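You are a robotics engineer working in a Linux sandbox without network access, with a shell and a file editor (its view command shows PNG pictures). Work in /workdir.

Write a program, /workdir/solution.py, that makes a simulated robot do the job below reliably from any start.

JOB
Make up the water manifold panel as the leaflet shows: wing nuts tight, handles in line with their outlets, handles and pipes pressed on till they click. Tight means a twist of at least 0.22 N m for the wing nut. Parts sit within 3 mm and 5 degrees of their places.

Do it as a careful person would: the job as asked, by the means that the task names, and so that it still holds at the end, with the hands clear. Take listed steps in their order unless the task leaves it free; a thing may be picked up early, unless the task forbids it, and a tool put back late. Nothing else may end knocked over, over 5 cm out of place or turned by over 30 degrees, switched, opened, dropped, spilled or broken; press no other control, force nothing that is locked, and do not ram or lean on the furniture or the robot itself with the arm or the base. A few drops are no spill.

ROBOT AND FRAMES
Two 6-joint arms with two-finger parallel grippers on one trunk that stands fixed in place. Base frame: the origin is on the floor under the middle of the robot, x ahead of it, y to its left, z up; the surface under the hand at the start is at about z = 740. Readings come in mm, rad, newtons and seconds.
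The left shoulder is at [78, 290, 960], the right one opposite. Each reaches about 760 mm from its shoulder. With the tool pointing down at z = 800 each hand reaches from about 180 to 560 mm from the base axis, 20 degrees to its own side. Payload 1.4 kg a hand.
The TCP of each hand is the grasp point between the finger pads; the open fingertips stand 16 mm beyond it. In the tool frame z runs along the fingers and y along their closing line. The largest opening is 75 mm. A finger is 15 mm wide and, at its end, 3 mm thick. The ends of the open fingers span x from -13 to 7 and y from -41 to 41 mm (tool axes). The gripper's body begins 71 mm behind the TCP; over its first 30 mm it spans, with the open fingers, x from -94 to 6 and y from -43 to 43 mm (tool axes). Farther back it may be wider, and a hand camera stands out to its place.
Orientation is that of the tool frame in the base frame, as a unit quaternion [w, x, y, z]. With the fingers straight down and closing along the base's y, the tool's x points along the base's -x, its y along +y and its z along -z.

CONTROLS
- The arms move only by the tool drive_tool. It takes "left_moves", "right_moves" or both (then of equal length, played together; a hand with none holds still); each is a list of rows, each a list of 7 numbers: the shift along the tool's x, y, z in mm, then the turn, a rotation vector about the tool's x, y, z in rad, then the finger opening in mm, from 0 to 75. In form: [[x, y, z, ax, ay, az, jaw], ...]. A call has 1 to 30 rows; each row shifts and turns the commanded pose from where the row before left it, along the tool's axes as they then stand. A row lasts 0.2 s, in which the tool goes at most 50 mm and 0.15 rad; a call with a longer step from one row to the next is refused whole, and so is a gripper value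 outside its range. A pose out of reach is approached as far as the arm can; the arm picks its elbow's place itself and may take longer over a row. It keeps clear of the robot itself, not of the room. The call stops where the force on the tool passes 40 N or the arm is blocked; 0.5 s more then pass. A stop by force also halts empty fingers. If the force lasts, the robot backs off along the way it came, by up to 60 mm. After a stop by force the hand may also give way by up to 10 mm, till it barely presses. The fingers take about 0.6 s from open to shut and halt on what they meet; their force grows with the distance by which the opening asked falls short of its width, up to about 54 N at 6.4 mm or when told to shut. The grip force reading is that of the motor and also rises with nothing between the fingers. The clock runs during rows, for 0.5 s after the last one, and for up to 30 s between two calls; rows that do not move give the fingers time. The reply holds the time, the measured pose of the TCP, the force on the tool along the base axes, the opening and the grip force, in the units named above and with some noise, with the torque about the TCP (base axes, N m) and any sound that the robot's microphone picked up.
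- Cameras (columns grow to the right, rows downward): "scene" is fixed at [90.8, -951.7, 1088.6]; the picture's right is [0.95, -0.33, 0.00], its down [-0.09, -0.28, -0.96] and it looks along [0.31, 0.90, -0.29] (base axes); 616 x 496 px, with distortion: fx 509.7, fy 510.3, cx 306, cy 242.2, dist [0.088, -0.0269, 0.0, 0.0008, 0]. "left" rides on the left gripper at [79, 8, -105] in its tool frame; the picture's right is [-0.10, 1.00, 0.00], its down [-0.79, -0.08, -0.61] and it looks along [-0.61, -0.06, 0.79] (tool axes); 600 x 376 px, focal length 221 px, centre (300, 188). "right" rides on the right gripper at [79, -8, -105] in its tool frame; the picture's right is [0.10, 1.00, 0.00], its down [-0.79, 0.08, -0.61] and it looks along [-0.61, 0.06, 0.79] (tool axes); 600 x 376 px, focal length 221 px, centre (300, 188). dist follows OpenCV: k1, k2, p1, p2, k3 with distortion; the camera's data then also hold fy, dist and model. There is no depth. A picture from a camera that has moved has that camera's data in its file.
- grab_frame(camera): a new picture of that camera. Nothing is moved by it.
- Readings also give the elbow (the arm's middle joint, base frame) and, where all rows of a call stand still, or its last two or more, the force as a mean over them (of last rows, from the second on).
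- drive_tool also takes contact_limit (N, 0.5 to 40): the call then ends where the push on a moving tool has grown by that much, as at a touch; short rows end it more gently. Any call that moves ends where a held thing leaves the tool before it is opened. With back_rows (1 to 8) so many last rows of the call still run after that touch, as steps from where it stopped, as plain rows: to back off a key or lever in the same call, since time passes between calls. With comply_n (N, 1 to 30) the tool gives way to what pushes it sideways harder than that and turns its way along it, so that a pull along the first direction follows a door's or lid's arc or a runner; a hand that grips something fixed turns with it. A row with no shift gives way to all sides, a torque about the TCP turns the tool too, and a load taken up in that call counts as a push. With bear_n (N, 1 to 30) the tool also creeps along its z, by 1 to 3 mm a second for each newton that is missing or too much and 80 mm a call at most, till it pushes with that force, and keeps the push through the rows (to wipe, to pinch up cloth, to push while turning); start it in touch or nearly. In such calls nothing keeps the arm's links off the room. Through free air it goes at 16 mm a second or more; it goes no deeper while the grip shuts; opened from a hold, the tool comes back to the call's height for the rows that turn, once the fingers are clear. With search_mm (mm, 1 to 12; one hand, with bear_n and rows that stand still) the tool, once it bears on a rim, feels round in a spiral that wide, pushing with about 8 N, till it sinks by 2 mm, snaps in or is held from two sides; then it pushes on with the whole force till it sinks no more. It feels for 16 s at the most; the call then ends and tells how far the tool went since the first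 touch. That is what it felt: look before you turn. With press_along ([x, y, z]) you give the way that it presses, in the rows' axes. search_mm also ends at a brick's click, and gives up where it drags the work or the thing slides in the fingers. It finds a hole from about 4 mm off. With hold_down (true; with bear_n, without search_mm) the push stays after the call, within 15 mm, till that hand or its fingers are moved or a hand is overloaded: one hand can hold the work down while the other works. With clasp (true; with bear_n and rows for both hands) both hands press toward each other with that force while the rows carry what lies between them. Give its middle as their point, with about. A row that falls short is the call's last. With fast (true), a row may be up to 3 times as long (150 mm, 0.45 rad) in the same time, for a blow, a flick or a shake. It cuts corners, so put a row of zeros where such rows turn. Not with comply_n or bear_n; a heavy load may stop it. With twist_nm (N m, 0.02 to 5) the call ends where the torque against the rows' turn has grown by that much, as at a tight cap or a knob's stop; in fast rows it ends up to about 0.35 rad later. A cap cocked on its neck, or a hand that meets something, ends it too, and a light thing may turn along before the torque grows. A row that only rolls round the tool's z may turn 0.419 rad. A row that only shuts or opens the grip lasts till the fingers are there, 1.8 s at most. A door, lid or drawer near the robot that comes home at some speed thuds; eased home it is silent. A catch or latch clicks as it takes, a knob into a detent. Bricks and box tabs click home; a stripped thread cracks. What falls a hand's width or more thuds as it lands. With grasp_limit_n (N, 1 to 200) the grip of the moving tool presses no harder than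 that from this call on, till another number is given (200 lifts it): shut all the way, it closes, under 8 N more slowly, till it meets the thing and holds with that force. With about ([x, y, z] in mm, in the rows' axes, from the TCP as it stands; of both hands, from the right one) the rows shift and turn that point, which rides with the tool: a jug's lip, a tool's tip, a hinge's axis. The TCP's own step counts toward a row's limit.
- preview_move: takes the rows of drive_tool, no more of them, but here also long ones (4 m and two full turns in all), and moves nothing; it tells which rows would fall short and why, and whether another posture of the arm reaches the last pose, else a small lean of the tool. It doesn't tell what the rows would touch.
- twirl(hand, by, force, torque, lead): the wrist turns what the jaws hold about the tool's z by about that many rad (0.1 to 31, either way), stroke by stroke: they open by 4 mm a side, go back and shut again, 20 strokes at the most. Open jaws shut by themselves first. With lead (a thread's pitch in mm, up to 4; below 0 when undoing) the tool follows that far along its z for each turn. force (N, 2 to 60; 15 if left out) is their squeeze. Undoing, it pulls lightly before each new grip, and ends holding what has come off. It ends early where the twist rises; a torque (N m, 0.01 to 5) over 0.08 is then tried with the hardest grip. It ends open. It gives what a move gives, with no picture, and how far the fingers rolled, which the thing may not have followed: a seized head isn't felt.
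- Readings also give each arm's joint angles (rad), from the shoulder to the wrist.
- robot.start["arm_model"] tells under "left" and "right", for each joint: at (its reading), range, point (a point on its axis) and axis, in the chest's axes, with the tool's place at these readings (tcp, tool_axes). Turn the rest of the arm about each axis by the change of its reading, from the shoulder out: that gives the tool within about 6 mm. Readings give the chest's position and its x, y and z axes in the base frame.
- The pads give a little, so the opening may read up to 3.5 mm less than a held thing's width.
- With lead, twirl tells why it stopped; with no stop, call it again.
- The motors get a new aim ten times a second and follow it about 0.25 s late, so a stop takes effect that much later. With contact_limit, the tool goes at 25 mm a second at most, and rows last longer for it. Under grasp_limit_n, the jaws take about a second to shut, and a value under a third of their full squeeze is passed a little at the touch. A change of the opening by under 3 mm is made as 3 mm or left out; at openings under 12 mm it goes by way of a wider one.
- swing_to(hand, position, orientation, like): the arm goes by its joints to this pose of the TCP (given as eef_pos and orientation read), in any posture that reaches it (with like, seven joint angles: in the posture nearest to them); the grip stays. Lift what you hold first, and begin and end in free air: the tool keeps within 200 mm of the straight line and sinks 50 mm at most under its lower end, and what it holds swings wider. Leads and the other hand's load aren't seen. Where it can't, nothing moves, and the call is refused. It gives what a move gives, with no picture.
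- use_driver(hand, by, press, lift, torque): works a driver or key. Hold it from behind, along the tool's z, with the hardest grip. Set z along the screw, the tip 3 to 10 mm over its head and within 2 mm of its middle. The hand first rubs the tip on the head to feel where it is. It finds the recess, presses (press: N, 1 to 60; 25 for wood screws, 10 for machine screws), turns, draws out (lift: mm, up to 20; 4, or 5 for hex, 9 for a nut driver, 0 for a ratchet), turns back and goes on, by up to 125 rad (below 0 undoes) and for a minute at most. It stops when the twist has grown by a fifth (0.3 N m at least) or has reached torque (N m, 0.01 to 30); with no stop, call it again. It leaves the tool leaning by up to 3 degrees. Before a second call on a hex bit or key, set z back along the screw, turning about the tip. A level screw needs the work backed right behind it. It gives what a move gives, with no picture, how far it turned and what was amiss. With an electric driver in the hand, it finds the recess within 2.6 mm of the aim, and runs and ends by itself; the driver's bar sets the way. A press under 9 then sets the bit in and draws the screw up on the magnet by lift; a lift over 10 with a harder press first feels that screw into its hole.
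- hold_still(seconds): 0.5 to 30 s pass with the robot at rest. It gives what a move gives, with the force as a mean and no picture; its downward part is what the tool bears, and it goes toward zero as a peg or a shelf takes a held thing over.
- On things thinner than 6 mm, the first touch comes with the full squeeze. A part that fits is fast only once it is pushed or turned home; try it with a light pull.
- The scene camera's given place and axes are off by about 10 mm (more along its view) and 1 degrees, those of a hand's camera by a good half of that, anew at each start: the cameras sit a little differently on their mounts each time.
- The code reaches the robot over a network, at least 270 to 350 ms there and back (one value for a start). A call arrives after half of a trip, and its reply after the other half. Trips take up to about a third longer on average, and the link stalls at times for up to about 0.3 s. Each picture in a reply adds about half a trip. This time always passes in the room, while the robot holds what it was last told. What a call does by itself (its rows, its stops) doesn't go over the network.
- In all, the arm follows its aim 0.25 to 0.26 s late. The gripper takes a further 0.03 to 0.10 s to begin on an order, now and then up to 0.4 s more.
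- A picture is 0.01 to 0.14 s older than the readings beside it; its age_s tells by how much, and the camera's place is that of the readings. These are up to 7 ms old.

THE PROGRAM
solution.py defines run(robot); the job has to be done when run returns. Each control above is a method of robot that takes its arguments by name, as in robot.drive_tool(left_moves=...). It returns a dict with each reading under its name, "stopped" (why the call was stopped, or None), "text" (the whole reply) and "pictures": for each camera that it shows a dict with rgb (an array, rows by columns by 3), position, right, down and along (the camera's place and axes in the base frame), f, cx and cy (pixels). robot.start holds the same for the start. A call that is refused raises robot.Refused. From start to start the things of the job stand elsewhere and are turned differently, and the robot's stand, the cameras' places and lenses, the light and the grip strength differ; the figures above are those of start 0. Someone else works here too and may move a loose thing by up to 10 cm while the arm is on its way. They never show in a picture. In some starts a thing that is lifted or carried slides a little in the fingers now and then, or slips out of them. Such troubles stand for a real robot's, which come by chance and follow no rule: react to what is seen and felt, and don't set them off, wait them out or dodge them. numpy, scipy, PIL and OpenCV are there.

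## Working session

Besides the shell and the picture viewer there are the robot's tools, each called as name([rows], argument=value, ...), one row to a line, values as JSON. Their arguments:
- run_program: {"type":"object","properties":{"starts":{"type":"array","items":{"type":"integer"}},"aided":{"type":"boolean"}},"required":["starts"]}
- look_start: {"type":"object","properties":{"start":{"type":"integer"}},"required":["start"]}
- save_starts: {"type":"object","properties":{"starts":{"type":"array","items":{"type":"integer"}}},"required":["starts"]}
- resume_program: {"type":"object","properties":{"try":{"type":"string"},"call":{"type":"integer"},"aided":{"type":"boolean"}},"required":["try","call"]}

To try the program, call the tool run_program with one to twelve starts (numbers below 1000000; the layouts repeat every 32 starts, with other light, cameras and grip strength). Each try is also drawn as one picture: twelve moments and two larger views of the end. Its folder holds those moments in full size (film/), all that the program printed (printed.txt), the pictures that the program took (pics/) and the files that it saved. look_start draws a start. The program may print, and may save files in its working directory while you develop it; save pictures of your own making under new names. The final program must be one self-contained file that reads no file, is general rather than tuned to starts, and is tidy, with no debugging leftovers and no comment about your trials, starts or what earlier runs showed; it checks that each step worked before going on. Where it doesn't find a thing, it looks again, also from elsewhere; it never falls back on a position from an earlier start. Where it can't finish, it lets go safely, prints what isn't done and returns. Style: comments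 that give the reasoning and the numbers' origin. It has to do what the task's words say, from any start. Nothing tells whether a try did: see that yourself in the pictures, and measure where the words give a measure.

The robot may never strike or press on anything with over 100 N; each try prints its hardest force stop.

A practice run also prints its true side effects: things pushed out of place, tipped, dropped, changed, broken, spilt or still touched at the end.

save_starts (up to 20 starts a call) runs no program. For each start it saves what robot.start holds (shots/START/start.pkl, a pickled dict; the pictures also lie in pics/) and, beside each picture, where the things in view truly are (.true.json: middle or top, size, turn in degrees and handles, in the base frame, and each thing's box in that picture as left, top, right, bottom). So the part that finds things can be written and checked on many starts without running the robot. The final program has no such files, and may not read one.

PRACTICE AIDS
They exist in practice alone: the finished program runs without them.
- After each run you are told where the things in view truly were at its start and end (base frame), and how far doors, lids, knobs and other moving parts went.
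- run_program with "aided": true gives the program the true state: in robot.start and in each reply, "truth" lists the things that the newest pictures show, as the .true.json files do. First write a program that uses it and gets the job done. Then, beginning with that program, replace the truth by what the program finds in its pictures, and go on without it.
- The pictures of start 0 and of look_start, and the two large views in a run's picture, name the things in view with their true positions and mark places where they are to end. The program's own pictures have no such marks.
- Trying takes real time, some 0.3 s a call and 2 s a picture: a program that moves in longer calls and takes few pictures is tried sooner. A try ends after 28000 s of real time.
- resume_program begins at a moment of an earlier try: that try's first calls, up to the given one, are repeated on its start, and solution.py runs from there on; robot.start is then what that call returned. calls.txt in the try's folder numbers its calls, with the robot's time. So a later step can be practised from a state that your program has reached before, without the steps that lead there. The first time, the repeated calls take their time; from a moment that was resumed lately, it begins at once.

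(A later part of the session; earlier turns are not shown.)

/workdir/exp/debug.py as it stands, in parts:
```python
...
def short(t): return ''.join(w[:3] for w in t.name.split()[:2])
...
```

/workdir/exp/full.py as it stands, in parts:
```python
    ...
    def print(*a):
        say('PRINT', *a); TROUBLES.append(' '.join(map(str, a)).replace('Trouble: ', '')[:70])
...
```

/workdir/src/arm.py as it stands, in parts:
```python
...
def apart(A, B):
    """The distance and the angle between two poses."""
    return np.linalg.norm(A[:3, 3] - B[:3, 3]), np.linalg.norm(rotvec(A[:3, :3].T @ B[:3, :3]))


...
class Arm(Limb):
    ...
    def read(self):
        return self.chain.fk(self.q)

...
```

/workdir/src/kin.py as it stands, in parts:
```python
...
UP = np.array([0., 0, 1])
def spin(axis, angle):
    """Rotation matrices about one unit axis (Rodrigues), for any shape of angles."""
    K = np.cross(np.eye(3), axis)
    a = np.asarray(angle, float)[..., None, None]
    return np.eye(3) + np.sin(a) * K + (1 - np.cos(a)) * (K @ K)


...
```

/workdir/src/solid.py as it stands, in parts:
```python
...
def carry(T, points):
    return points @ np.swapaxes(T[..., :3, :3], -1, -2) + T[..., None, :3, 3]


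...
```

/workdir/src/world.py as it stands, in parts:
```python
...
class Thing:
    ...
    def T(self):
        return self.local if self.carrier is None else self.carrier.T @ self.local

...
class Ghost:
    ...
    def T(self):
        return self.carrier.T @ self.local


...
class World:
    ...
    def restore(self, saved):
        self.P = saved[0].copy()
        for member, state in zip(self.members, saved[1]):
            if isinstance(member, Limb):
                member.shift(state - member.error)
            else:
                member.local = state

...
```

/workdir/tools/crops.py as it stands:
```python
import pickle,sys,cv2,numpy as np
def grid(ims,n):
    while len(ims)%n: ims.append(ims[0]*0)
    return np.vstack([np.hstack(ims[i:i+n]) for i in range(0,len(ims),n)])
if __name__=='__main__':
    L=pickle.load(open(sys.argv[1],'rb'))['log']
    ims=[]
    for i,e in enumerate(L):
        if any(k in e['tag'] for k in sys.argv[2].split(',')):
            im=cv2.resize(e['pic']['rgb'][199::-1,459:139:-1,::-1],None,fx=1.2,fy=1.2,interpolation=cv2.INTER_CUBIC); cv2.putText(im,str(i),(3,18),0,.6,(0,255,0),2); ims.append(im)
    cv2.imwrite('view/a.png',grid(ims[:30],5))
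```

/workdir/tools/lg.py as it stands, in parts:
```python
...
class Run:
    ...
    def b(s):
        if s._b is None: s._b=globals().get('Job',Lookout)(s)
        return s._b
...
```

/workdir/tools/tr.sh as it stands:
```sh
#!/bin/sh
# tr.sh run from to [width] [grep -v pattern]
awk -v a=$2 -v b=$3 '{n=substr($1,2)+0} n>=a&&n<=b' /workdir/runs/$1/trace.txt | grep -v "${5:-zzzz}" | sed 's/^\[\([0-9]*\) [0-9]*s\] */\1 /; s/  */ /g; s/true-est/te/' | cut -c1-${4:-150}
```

```bash
cd /workdir; f() { tools/tr.sh $1 $2 $3 150 settle | sed 's/look [0-9]* \(.\) .* \([a-z]* [0-9.]* \[.*\] t[0-9]\)/look \2/'; }; f 025_start15 1028 1062; echo; f 025_start15 1148 1185; echo; f 025_start15 575 600
```

```text
1030 look bluhan 0.68 [ 0.9 -0.7 34.4] t1.0 y-0.8 true?
1032 look bluhan 0.67 [-0.5 -1.1 20.8] t0.5 y-0.1 true?
1037 look bluhan 0.76 [-0.7 -1.5 14.4] t0.4 y0.3 true?
1040 look bluhan 0.68 [-0. -1.4 15.3] t0.6 y-0.2 true?
1041 down [-1.1 0.1 9.4] t0.7 y-0.2 F [4.7, -2.3, 2.2]
1042 down [-0.5 1.1 8.8] t1.1 y-0.2 F [3.5, -2.8, 4.2]
1043 down [-0.5 1.3 8.3] t1.5 y-0.4 F [-6.9, -0.3, 3.5]
1044 down [-0.4 1. 17.5] t0.4 y-0.0 F [0.5, -0.4, -0.5]
1045 look bluhan 0.70 [ 0.1 0.4 16.9] t0.2 y-0.1 true?
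1050 down [1.5 0.3 9.2] t0.6 y-0.2 F [-2.4, -0.2, 0.9]
1051 down [1.6 1. 8.8] t0.9 y-0.4 F [4.7, -4.0, 5.2]
1052 down [1.7 1.3 8.5] t1.1 y-0.5 F [-6.4, -1.3, 5.2]
1053 down [ 0.5 -0.3 17.1] t0.1 y-0.1 F [-1.2, 0.2, -1.3]
1054 look bluhan 0.72 [ 0.7 -0.2 16.8] t0.2 y0.0 true?
1057 down [1.3 0.4 9.7] t0.6 y-0.1 F [7.6, -2.8, 0.3]
1058 down [1.1 0.5 9. ] t0.7 y-0.2 F [-3.8, 0.2, 3.6]
1059 down [1. 1.2 8.6] t1.3 y-0.5 F [-5.1, -2.5, 6.9]
1060 down [ 1.4 -0.2 17.4] t0.3 y0.0 F [-4.7, 1.1, -0.4]
1061 look bluhan 0.63 [ 1.3 0.2 17.2] t0.3 y-0.2 true?

1148 look bluhan 0.78 [-1.2 1.6 35. ] t1.5 y0.1 te [-0.9 1.2 1. ] yaw 1 tilt 3
1150 look bluhan 0.65 [ 1.8 -1.2 22.3] t0.6 y-0.4 te [-1.7 0.9 1.7] yaw 0 tilt 3
1153 look bluhan 0.77 [ 0.6 0.2 16.3] t0.3 y0.2 te [-1.7 0.5 0.8] yaw 1 tilt 4
1154 down [-2.1 -1.2 10.2] t0.5 y0.1 F [-1.0, 0.9, 5.9]
1155 down [-2. -1.4 9.8] t0.3 y0.1 F [-4.7, -1.9, 8.0]
1156 down [ 0.2 0.2 15.9] t0.2 y0.2 F [-3.1, -0.7, -1.9]
1157 look bluhan 0.75 [-0.1 0.4 15.7] t0.2 y0.2 te [-1. 1.3 0.4] yaw 1 tilt 4
1161 down [-2.5 0.5 10.5] t0.2 y0.1 F [-6.6, -3.2, 2.5]
1162 down [-1.9 -1.1 9.7] t0.3 y0.1 F [2.8, 2.1, 11.6]
1163 down [ 0.3 0.3 16.6] t0.2 y0.2 F [3.7, 1.4, 1.3]
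1164 look bluhan 0.71 [-1.1 0.3 15.9] t0.1 y0.2 te [-1.1 1.3 1.1] yaw 1 tilt 4
1168 down [-1.2 -1.2 10.6] t0.3 y0.1 F [1.3, 1.0, 7.1]
1169 down [-1.7 -0.4 9.7] t0.1 y0.2 F [0.3, -0.3, 8.6]
1170 down [-0.4 0.9 16. ] t0.1 y0.1 F [-2.8, -1.0, -0.9]
1171 look bluhan 0.82 [-0.2 0.3 16.1] t0.1 y-0.0 te [-0.9 1.4 0.9] yaw 1 tilt 4
1176 down [ 0.4 2.2 10.1] t0.5 y0.0 F [-4.0, -2.2, 5.7]
1177 down [0.5 1.9 9.3] t0.3 y0.0 F [1.1, 0.4, 11.0]
1178 down [-1.2 0.6 15.2] t0.2 y-0.0 F [2.7, 1.4, -0.9]
1179 look bluhan 0.78 [-1.3 1. 15.3] t0.2 y0.0 te [-0.9 0.6 0.7] yaw 1 tilt 4
1183 down [-3.6 1. 10.4] t0.3 y0.1 F [-5.6, -1.7, 4.5]
1184 down [-3.7 0.8 9.9] t0.4 y0.1 F [5.1, 2.0, 9.9]
1185 down [ 0.4 1.5 17.3] t0.2 y-0.1 F [-3.1, -1.2, -0.4]

576 look winnut 0.88 [ 0.3 0.1 18.7] t0.3 y-0.4 te [ 0.9 -0.1 -1.6] yaw 74 tilt 2
581 look winnut 0.86 [ 0.6 -1.4 10.9] t0.6 y-0.3 te [ 0.6 0.3 -1.7] yaw 74 tilt 1
585 look winnut 0.85 [ 2. -0.8 13.2] t0.7 y-0.1 te [ 0.3 -0.3 -1. ] yaw 75 tilt 2
590 look winnut 0.87 [ 1.1 1.2 12.5] t0.5 y0.1 te [ 1. 0.7 -1.4] yaw 75 tilt 1
591 down [1.4 1.5 8.3] t0.9 y0.1 F [-6.9, 3.5, 3.2]
592 down [2. 1.3 8.3] t1.8 y0.0 F [-5.1, 2.8, 3.7]
593 down [-1.9 0.4 11.5] t0.4 y-0.1 F [0.8, -0.5, -2.2]
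594 look winnut 0.87 [-0.5 1.2 12.1] t0.3 y-0.1 te [ 0.6 0.7 -1.9] yaw 75 tilt 1
599 down [2.2 1.4 8.3] t1.0 y0.0 F [-7.2, 2.4, 2.3]
600 down [2.1 2.8 8.3] t2.3 y-0.1 F [-4.2, 1.2, 2.3]
```

```bash
cd /workdir; tools/tr.sh 025_start16 736 749 150; tools/tr.sh 025_start15 888 901 150
```

```text
738 look 144 l pan 0.50 hotman 0.16 redhan 0.30 bluhan 0.58 [ 5.5 -2.9 38. ] t11.1 y2.1 te [ 0.1 4.3 -1.8] yaw -1 tilt 2
739 settle l [ 0.1 -0.6 0.7 -0.3 0.2 0.1] lead [ 0. -1. 1. 4. 3. -6.]
740 look 145 l pan 0.51 hotman 0.37 redhan 0.28 bluhan 0.81 [-2.9 -9. 24. ] t4.0 y-3.7 te [ 1.4 12.6 -2.9] yaw -3 tilt 12
741 settle l [ 0.7 -0. 1. -0.2 -0.2 -0. ] lead [ 2. 1. -1. 4. 2. 2.]
742 look 146 l pan 0.59 redhan 0.41 winnut 0.44 bluhan 0.65 [-1. -0.6 17.6] t0.1 y-0.1 te [-0. 12.6 -2.6] yaw 0 tilt 14
743 down [0. 2.8 5.5] t0.6 y0.4 F [-3.2, 0.8, -0.4]
745 look 147 l pan 0.54 hotman 0.43 redhan 0.41 bluhan 0.68 [-1.6 3.1 5.5] t0.8 y0.1 te [ 0.5 13. -2.4] yaw 0 tilt 15
748 look 148 l pan 0.61 redhan 0.43 redhan 0.34 bluhan 0.17 true?
748 PRINT Trouble: the blue handle is not where I thought
748 STEP fit_handle blue handle
889 press [ 1.9 -0.8 37.9] t0.8 y0.2 F [-9.4, -1.7, -0.34] lead [-1.7 0.8 -2.5] 
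890 look 158 r pan 0.75 winnut 0.21 redhan 0.70 [ 2.3 0.6 38.8] t1.5 y-1.7 te [0.7 0.9 0.2] yaw -1 tilt 1
891 settle r [-0.9 -0.4 -1.2 -0.2 0.2 -0.1] lead [-1. -1. -2. -1. -3. -1.]
892 look 159 r pan 0.74 redhan 0.74 [-4.1 -1.6 17.7] t15.5 y-0.1 te [1.7 0.7 2.6] yaw 0 tilt 3
893 settle r [-13.1 -3. -9.6 -0.9 3.6 0.2] lead [ 0. -2. -3. -59. 3. 3.]
894 settle r [-12.6 -4.7 -10.1 -1.1 3.5 0.1] lead [ 2. -2. -5. -55. 1. 6.]
895 settle r [-12.7 -3.6 -9.2 -1.1 3.3 0.2] lead [ -0. 0. -7. -53. -0. 7.]
896 settle r [-12.8 -3.2 -9.4 -1.1 3.5 0.1] lead [ -1. -2. -4. -58. -1. 4.]
897 look 160 r pan 0.64 redhan 0.50 [-13.1 -4.2 6.2] t2.8 y1.2 te [1.1 0.6 2.8] yaw 1 tilt 10
898 settle r [ 1.7 0.6 1.6 -0.2 -0.4 0.2] lead [-1. -0. 5. 2. -2. 4.]
899 settle r [ 0.3 0.3 -0.5 -0.1 0. -0. ] lead [-1. -2. 2. -0. -2. -1.]
900 look 161 r pan 0.81 redhan 0.28 [ 2.1 1.1 16.5] t0.3 y-0.4 te [0.7 0.3 2.5] yaw 0 tilt 9
900 PRINT Trouble: the red handle is not where I thought
900 STEP fit_handle red handle
```

```bash
cd /workdir; cat > tools/slides.py <<'E'
exec(open("/workdir/tools/lg.py").read().split("if __na"+"me")[0])
import copy
for name in sys.argv[1:]:
    r=Run(name); b=r.b; calls={c[0]:c for c in r.L['calls']}; ep=[]; cur=None
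    def flush():
        if len(ep)>1:
            D=np.array([e[2] for e in ep]); d=D-D[0]; E=np.array([e[3] for e in ep])
            print(name[-7:],ep[0][0],short(cur),len(ep),'true slide',d[np.linalg.norm(d,axis=1).argmax()].round(1),'est rot %.0f'%max(e[4] for e in ep),'err0',E[0].round(1),'errN',E[-1].round(1),'tilt err %.0f %.0f'%(ep[0][5],max(e[5] for e in ep))) if abs(d).max()>2.2 or max(e[4] for e in ep)>4 or max(e[5] for e in ep)>4 else print('.',end='')
    P=None
    for i,e in enumerate(r.L['views']):
        restore(b,copy.deepcopy(e)); a=b.arms[e['hand']=='right']; tr=calls[e['call']][3].get('truth') or []
        P=([t for t in tr if 'panel' in t['name']] or [P])[0]
        if a.held is not cur or a.held is None: flush(); ep=[]; cur=a.held; L0=None if cur is None else cur.local.copy()
        if cur is None or 'manifold' in cur.name: continue
        c=[t for t in tr if all(w in t['name'] for w in cur.name.split())]
        if not c: continue
        R=b.panel.T[:3,:3]@spin(UP,np.radians(P['yaw']+90)).T; f=lambda t: b.panel.T[:3,3]+R@(np.array(t['centre'])-[*P['centre'][:2],772])
        t=min(c,key=lambda t:np.linalg.norm(f(t)-cur.middle))
        if np.linalg.norm(f(t)-cur.middle)>25: continue
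        tilt=np.degrees(np.arccos(cur.T[2,2])); dt=min(abs(tilt-t['tilt']),abs(180-tilt-t['tilt']))
        ep.append((e['call'],i,carry(inv(a.T),f(t)[None])[0],(f(t)-cur.middle)@a.T[:3,:3],np.degrees(apart(L0,cur.local)[1]),dt))
    print()
E
OMP_NUM_THREADS=1 python3 tools/slides.py 023_start0 023_start2/../023_start2 025_start28 025_start15 025_start16 2>&1 | cut -c1-170
```

```text
._start0 130 clabar 6 true slide [ 3.   0.3 -1.7] est rot 1 err0 [-2.3 -0.8  0.3] errN [ 1.  -0.1 -1.2] tilt err 1 1
_start0 160 winnut 6 true slide [0.1 0.1 1.3] est rot 1 err0 [-0.9 -0.4  0.2] errN [-0.8 -0.3  0.6] tilt err 2 10
....._start0 639 redhan 6 true slide [ 0.9 -3.2 -0.5] est rot 0 err0 [-0.4  3.   0. ] errN [-0.3 -0.2 -0.1] tilt err 0 2
..........
_start2 185 redhan 2 true slide [ 1.1  3.8 -1.5] est rot 1 err0 [-0.2 -0.7 -0.1] errN [ 1.   3.  -1.7] tilt err 1 1
_start2 199 winnut 2 true slide [-0.1  2.4  0.5] est rot 0 err0 [-0.5 -1.1  0.2] errN [-0.6  1.4  0.8] tilt err 1 2
.._start2 319 winnut 8 true slide [-0.2 -2.2 -2. ] est rot 11 err0 [0.4 2.2 1.2] errN [-1.1 -0.1  3.1] tilt err 1 2
_start2 506 winnut 6 true slide [ 0.2  1.6 -1.6] est rot 1 err0 [ 0.3 -1.9  0.7] errN [ 0.3 -0.3 -0.7] tilt err 1 13
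....._start2 901 redpip 5 true slide [0.6 3.2 0. ] est rot 1 err0 [-0.4 -2.  -0.5] errN [ 0.2  0.9 -0.5] tilt err 0 1
_start2 930 redpip 5 true slide [2.1 0.4 1.9] est rot 1 err0 [-2.4  0.6  0.4] errN [-0.8  0.5  1.9] tilt err 1 1
_start2 973 redpip 9 true slide [-1.7 -2.1  0.6] est rot 1 err0 [ 1.   1.4 -0.7] errN [-0.1 -0.9 -0.3] tilt err 0 1
_start2 1075 blupip 22 true slide [-0.5  4.7 -0.8] est rot 3 err0 [ 2.  -3.4 -1.3] errN [-1.5  0.8  0.5] tilt err 1 1
.
.start28 185 clabar 7 true slide [-1.  -0.6 -2.4] est rot 0 err0 [0.6 0.5 3.2] errN [-0.2 -0.   0.6] tilt err 3 3
start28 222 winnut 16 true slide [ 0.6  1.9 -0.2] est rot 1 err0 [ 0.  -1.3  0.3] errN [ 0.9  0.7 -0.4] tilt err 2 7
..start28 875 redhan 5 true slide [ 2.9  2.3 -1.5] est rot 1 err0 [-1.9 -1.3  0.5] errN [ 0.1  0.8 -0.3] tilt err 1 2
start28 900 redhan 8 true slide [-0.9  0.2 -0.2] est rot 5 err0 [0.  1.1 1.2] errN [-1.   1.   2.6] tilt err 1 5
.start28 980 redhan 8 true slide [ 2.   3.2 -1.2] est rot 2 err0 [-1.4 -2.   1.2] errN [-1.5  0.4  1.6] tilt err 2 3
.start28 1058 bluhan 5 true slide [-2.5 -0.   1.4] est rot 0 err0 [ 2.1 -0.6 -0.5] errN [ 0.4 -0.9  1. ] tilt err 2 2
...
start15 212 clabar 5 true slide [-0.5 -2.4 -0.2] est rot 1 err0 [1.4 2.9 1.6] errN [0.5 0.4 1.8] tilt err 4 4
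start15 238 clabar 7 true slide [ 0.5 -0.1 -3.7] est rot 4 err0 [-1.2 -0.4  0.1] errN [ 3.3  0.2 -3.8] tilt err 0 1
start15 276 winnut 6 true slide [ 0.9 -2.3  0.5] est rot 14 err0 [-1.7  1.8  0.7] errN [ 0.3 -0.4  0.1] tilt err 1 3
...start15 887 redhan 5 true slide [-0.4  0.5 -0.8] est rot 15 err0 [0.3 0.7 0.7] errN [-2.2  0.3 -1.4] tilt err 2 12
start15 928 redhan 2 true slide [ 3.5 -1.6  0.1] est rot 0 err0 [-2.1  1.3 -0.7] errN [ 1.6 -0.3 -0.7] tilt err 2 2
......start15 1312 redhan 11 true slide [-0.5 -0.5 -1. ] est rot 10 err0 [ 1.5 -0.1 -1.8] errN [-2.4 -0.9 -1. ] tilt err 2 11
..start15 1428 redhan 11 true slide [ 0.4 -0.6 -1.1] est rot 15 err0 [ 0.  -0.4  1.3] errN [-5.3 -0.7 -0.2] tilt err 1 13

..start16 211 clabar 7 true slide [ 0.1 -2.8 -1.3] est rot 5 err0 [-0.6  1.8  4.1] errN [-0.8  0.3  2. ] tilt err 4 5
start16 246 winnut 5 true slide [-2.9 -0.4  0.4] est rot 4 err0 [ 1.5 -0.5  1.1] errN [-0.5 -0.2  0.6] tilt err 2 3
start16 429 winnut 6 true slide [ 0.9  4.4 -0.1] est rot 1 err0 [ 0.  -3.8 -0.5] errN [0.3 0.2 0.4] tilt err 0 2
start16 617 redhan 6 true slide [-2.4 -3.4 -0.4] est rot 4 err0 [2.6 3.  0.6] errN [ 0.4 -0.1 -0.3] tilt err 1 3
start16 648 redhan 6 true slide [ 1.  -3.3 -1.2] est rot 1 err0 [-0.8  3.2  0.7] errN [0.1 0.1 0.5] tilt err 1 1
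start16 686 redhan 5 true slide [ 2.6 -1.7 -1. ] est rot 1 err0 [-2.2  1.3  0.9] errN [-0.2  0.   0.1] tilt err 0 1
.start16 735 bluhan 5 true slide [2.1 1.1 1.3] est rot 14 err0 [-2.2  0.  -0.1] errN [ 9.1  1.6 -9.4] tilt err 2 14
start16 771 bluhan 8 true slide [3.1 1.3 0.2] est rot 7 err0 [-2.2 -0.6  0.2] errN [ 0.9  0.9 -0.8] tilt err 0 4
```

```bash
cd /workdir; ls; wc -l src/*.py; ls /tmp/*.py
```

```text
D.pkl
__pycache__
bak
exp
par.pkl
pics
runs
shots
solution.py
src
start0
tools
view
   257 src/arm.py
   228 src/find.py
   190 src/hands.py
    12 src/head.py
   259 src/job.py
   100 src/kin.py
   199 src/plan.py
   106 src/shapes.py
   101 src/solid.py
    91 src/space.py
   358 src/work.py
   454 src/world.py
  2355 total
/tmp/a.py
/tmp/b.py
/tmp/c.py
/tmp/d.py
/tmp/dbg.py
/tmp/e1.py
/tmp/e2.py
/tmp/ed.py
/tmp/f.py
/tmp/fitk.py
/tmp/g.py
/tmp/k.py
/tmp/l.py
/tmp/m.py
/tmp/o.py
/tmp/pan.py
/tmp/pv.py
/tmp/pv2.py
/tmp/pv3.py
/tmp/s.py
/tmp/t.py
/tmp/t_bar.py
/tmp/v.py
```

```bash
cd /workdir; cat src/head.py src/arm.py
```

```text
from collections import Counter
from contextlib import suppress

import cv2
import numpy as np
from numpy.linalg import inv
from scipy.linalg import block_diag
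from scipy.ndimage import gaussian_filter1d, maximum_filter1d
from scipy.spatial import ConvexHull
from scipy.spatial.transform import Rotation as Rot

DICE = np.random.default_rng(1)   # for the searches that go by random trials


# ---------------------------------------------------------------- moving

class Trouble(Exception):
    """A step did not work; the message says how."""


class Slipped(Trouble):
    """What the hand held is gone."""


def tool(azimuth, lean, roll=0):
    """The fingers lean from straight down toward the azimuth, and the hand is rolled about them."""
    return spin(UP, azimuth) @ spin([0, -1, 0], lean) @ spin(UP, roll) @ DOWN


def poses(R, p):
    T = np.zeros(np.broadcast_shapes(R.shape[:-2], np.shape(p)[:-1]) + (4, 4))
    T[..., :3, :3], T[..., :3, 3], T[..., 3, 3] = R, p, 1
    return T


def moved(T, shift):
    return poses(T[..., :3, :3], T[..., :3, 3] + shift)


def backed(T, way):
    return moved(T, -way * T[..., :3, 2])


def apart(A, B):
    """The distance and the angle between two poses."""
    return np.linalg.norm(A[:3, 3] - B[:3, 3]), np.linalg.norm(rotvec(A[:3, :3].T @ B[:3, :3]))


def blend(A, B, shares):
    v = rotvec(A[:3, :3].T @ B[:3, :3])
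    return [pose(A[:3, :3] @ rot(v * t), A[:3, 3] + (B[:3, 3] - A[:3, 3]) * t) for t in shares]


def between(A, B, step, turn):
    """Poses from A to B; the last steps shrink, since a joint that stops from speed overshoots by chance."""
    distance, angle = apart(A, B)
    rows, steps = max(distance / step, angle / turn), [min(1.5 / step, 1)]
    while sum(steps) < rows:
        steps.append(min(steps[-1] * 1.7, 1))
    return blend(A, B, np.cumsum(steps[::-1]) / sum(steps))


class Arm(Limb):
    """Poses given to it are true ones; its aim is the pose last commanded, in the readings' terms."""
    # By how much the aim may lead each joint before it turns, in rad, by the readings. The elbow's
    # sign is opposite so that, in a tremor, it takes back most of what the shoulder moves the hand.
    FRICTION = np.array([3.5, 9, -10, 12, 12, 14]) / 1000
    SOFT = np.array([3, 2.8, 2.2, 55, 47, 45]) / 1000   # rad by which each joint lags for a N m, likewise
    TREMOR = np.array([3, -2.8, 2.5, -2.1, 1.7, -1.4, 1.1, -0.9, 0])
    STIFF = 1.4   # N for each mm that the aim lies beyond a touch, by the readings
    CLEAR = 10    # mm that a travelling hand keeps beyond its margins, as it trails and cuts corners

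    def __init__(self, world, robot, hand):
        super().__init__(world, robot.start, hand)
        self.robot, self.side = robot, 1 if hand == 'left' else -1
        self.aim, self.jaw = read_pose(robot.start, hand), 75.0
        self.other, self.reply, self.sounds = None, robot.start, ''
        self.hold(None)
        self.rest = np.array([-1.05, -0.2, 1.9, 1.35, np.pi / 2, 0])   # hand down, out at its own side

    @property
    def read(self):
        return self.chain.fk(self.q)

    @property
    def lead(self):
        return self.chain.ik(self.aim)[0] - self.q

    @property
    def column(self):
        return self.chain.point[0], self.T[:3, 3]

    @property
    def parked(self):
        return self.chain.point[0], self.chain.fk(self.rest)[:3, 3]

    @property
    def push(self):
        """The upward force on the tool, in N."""
        return self.reply.get(self.hand + '_mean force', self.reply[self.hand + '_force'])[2]

    def hold(self, part):
        self.held, self.load, self.trim = part, part.kind.mass if part else 0, 0

    def sag(self, q):
        """By how much the aim must lead each joint to hold up the load."""
        p, axes, T = self._joints(q)
        return self.trim + self.SOFT * (np.cross(T[:3, 3] - p, 9.81e-3 * self.load * UP) * axes).sum(1)

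    def _note(self, reply):
        self.sounds += str(reply.get('heard', ''))
        for arm in self, self.other:
            arm.reply = reply
            arm.set(arm.chain.ik(read_pose(reply, arm.hand))[0], reply[arm.hand + '_opening'])
        return reply['stopped']

    def _call(self, rows, **how):
        return self._note(self.robot.drive_tool(**{self.hand + '_moves': [[*map(float, row), self.jaw] for row in rows]}, **how))

    def take_aim(self):
        """Names the aim outright, where the tool stands: rows only add to it, and a stop leaves it unknown."""
        aim = self.chain.fk(self.q + self.sag(self.q))
        with suppress(self.robot.Refused):
            self._note(self.robot.swing_to(hand=self.hand, position=aim[:3, 3].tolist(), like=self.reply[self.hand + '_joint angles'],
                                           orientation=np.roll(Rot.from_matrix(aim[:3, :3]).as_quat(), 1).tolist()))
            self.aim = aim

    def drive(self, aims, rest=0, **how):
        """Runs through these aims and rests; returns why it was stopped, if it was."""
        pairs, aims = list(zip([self.aim, *aims], aims)), []
        for a, b in pairs:   # a row may go 50 mm and 0.15 rad
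            aims += blend(a, b, np.linspace(0, 1, int(max(np.divide(apart(a, b), (49, 0.149)))) + 2)[1:])
        steps = [inv(a) @ b for a, b in zip([self.aim, *aims], aims)]
        rows = [np.r_[step[:3, 3], rotvec(step[:3, :3])] for step in steps] + [np.zeros(6)] * rest
        for first in range(0, len(rows), 30):
            stopped = self._call(rows[first:first + 30], **how)
            if stopped:   # the arm falls back to where it was stopped, and about there lies its new aim
                self._call(np.zeros((2, 6)))
                self.aim = self.read
            elif steps:
                self.aim = aims[min(first + 30, len(aims)) - 1]
            if self.held is not None and self.jaw == 0 and self.opening < 0.6 * self.held.width - 2:
                raise Slipped('the %s slipped out of the fingers' % self.held.name)
            if stopped:
                return stopped

    def grip(self, opening):
        self.jaw = float(np.clip(opening, 0, 75))
        self.drive([], 2)

    def line(self, T, step=10, rest=1, **how):
        """Goes straight to a pose, keeping the lead that the aim has over the soft joints."""
        return self.drive(between(self.aim, self.chain.fk(self.reading(T) + self.lead), step, 0.1), rest, **how)

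    def follow(self, way, **how):
        """Moves along a curve from where it stands; the aim leads each joint by its friction, so that it keeps to it."""
        q = np.array([self.q] + [self.reading(T) for T in way])
        leads = 0.8 * abs(self.FRICTION) * np.tanh(np.gradient(q, axis=0) / 0.004)
        leads[0] *= 0.5
        return self.drive(self.chain.fk(q + leads), 1, **how)

    def relax(self):
        """Takes the aim back to where the tool is, so that it no longer pushes."""
        if abs(self.lead / self.FRICTION).max() > 1:
            self.drive(between(self.aim, self.read, 12, 0.1), 1)

    def settle(self, T, shake=3):
        """Goes to a pose exactly: a dying tremor of the aim leaves each joint in the middle of its friction."""
        q = self.reading(T)
        goal = self.chain.fk(q + self.sag(q))
        way = between(self.aim, goal, 6, 0.09) + [goal] * 4
        tremor = np.r_[np.zeros(max(len(way) - len(self.TREMOR), 0)), self.TREMOR.clip(-shake, shake)]
        q = self.chain.ik(np.array(way + [goal] * (len(tremor) - len(way))))[0]
        stopped = self.drive(self.chain.fk(q + np.outer(tremor, self.FRICTION)))
        if stopped:
            raise Trouble('the %s arm was %s' % (self.hand, stopped))

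    def line_up(self, T):
        """Settles in free air till the joints happen to stop right, and learns how a heavy load drags on them."""
        for _ in range(4):
            self.settle(T, 2.5)
            self.trim += 0.6 * (self.reading(T) - self.q) * (self.load > 0)
            if np.less(apart(self.T, T), (1.3, 0.017)).all():
                break

    def reaches(self, T, relief):
        """The room to the joints' limits at these poses; below 0 also where the forearm comes too low,
        or where the fingers' roots, which the robot reckons as wide open, come near its stand."""
        room = self.room(T)
        roots = carry(inv(self._base()) @ T, np.array([(x, y, -62) for x in (-92, 6) for y in (-68, 68)]))
        room[(roots[..., ::2] < np.add(relief.STAND, 5)).all(2).any(1)] = -1
        near = np.nonzero(room > 0)[0]
        if len(near):
            F = self.chain.frames(self.chain.ik(inv(self._base()) @ T[near])[0])[2]
            elbow, joint = self.chain.point[2:4]
            forearm = carry(self._base() @ F, joint + np.outer([-0.1, 0, 0.1, 0.2, 0.35], elbow - joint))
            room[near[(forearm[..., 2] - relief.top(forearm, -2)).min(1) < 50]] = -1
        return room

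    def clearance(self, T, relief):
        """How far the hand and what it holds stay beyond their margins at each of these poses."""
        T = T.astype('f4')
        clear = (relief.gap(carry(T, skin(max(self.opening, self.jaw))), 1) - SKIN_MARGIN).min(1)
        if self.held is not None:
            clear = np.minimum(clear, relief.gap(carry(T @ self.held.local, self.held.shape.points), 1).min(1) - 2)
        return clear

    def way_out(self, q, relief):
        """Joint angles along the straight line by which the hand gets from q into free air: back, or up with a load."""
        T, way = self.true(q), np.arange(0, 80, 3)
        T = moved(T, np.outer(way, -T[:3, 2] if self.held is None else UP))
        clear, room = self.clearance(T, relief), self.room(T)
        able = np.cumprod((clear > min(clear[0], 3) - 1.5) & (room > min(room[0], 0.03) - 0.01))
        last = np.where(able, clear.clip(None, self.CLEAR) - way / 50, -99).argmax()
        return self.chain.ik(inv(self._base()) @ T[:last + 1])[0] - self._bend(q)

    def way_to(self, q, relief):
        """A free way to q in three legs: out, across by the joints with the shoulder raised as needed, and in.

        Returns the joint angles along it and the share of full speed at each, or None."""
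        out, into = self.way_out(self.q, relief), self.way_out(q, relief)[::-1]
        t, ways = np.linspace(0, 1, 121)[:, None], []
        for lift, early in [(0, 0)] + [(lift, early) for lift in (0.06, 0.15, 0.3, 0.5) for early in (0, 0.15)]:
            along = np.clip((t - early) / (1 - 2 * early), 0, 1)
            way = out[-1] + (into[0] - out[-1]) * along
            way[:, 1] -= lift * np.sin(np.pi * np.minimum(np.minimum(t, 1 - t) * 2, 0.5))[:, 0]
            T = self._base() @ self.chain.fk(way + self._bend(self.q) * (1 - along) + self._bend(q) * along)
            clear = self.clearance(T, relief)
            ends, gone = clear[[0, -1]], np.linalg.norm(T[:, None, :3, 3] - T[[0, -1], :3, 3], axis=2)
            if (clear > (np.minimum(ends, 3) - 1.5 + gone / 20).min(1).clip(None, 4)).all():
                spare = (clear - (ends - 1.5 + gone / 3).min(1).clip(None, self.CLEAR)).min()
                ways.append((spare - lift, way, clear))
                if spare >= 0:
                    break
        if ways:
            _, way, clear = max(ways, key=lambda way: way[0])
            pace = np.r_[[0.25] * len(out), np.interp(clear, [3, self.CLEAR + 2], [0.3, 1]), [0.25] * len(into)]
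            return np.vstack([out, way, into]), pace

    def go(self, T, relief, rest=3):
        """Takes the hand through free air to a pose."""
        self.take_aim()
        q = self.reading(T)
        plan = self.way_to(q, relief)
        if plan is None:
            raise Trouble('no free way for the %s arm' % self.hand)
        way, pace = plan
        A = self.chain.fk(way)
        turns = np.arccos(np.clip((np.einsum('nij,nij->n', A[1:, :3, :3], A[:-1, :3, :3]) - 1) / 2, -1, 1))
        steps = np.r_[0, np.maximum(np.linalg.norm(np.diff(A[:, :3, 3], axis=0), axis=1) / 36, turns / 0.13)] + 1e-6
        gone = np.cumsum(steps)   # in rows at full speed; the pace takes about three rows to change
        rows = np.cumsum(steps / (pace + 0.45 * abs(gone - gone[:, None])).min(1))
        way += self.lead + np.outer(gone / gone[-1], self.sag(q) - self.lead)
        at = np.linspace(0, rows[-1], int(rows[-1]) + 2)[1:]
        stopped = self.drive(self.chain.fk(np.array([np.interp(at, rows, joint) for joint in way.T]).T), rest)
        # Friction alone reads up to about 15 N; more than that, with the aim well ahead, is a touch.
        if np.linalg.norm(self.reply[self.hand + '_force']) > 17 and abs((self.lead - self.sag(q)) / self.FRICTION).max() > 2.5:
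            self.relax()
            stopped = 'it touched something'
        if stopped or apart(self.T, T)[0] > 25:
            raise Trouble('the %s arm fell short: %s' % (self.hand, stopped))

    def picture(self):
        reply = self.robot.grab_frame(camera=self.hand)
        self.sounds += str(reply.get('heard', ''))
        view = View(self, reply['pictures'][self.hand])
        self.set(view.q)
        self.age()
        return view
```

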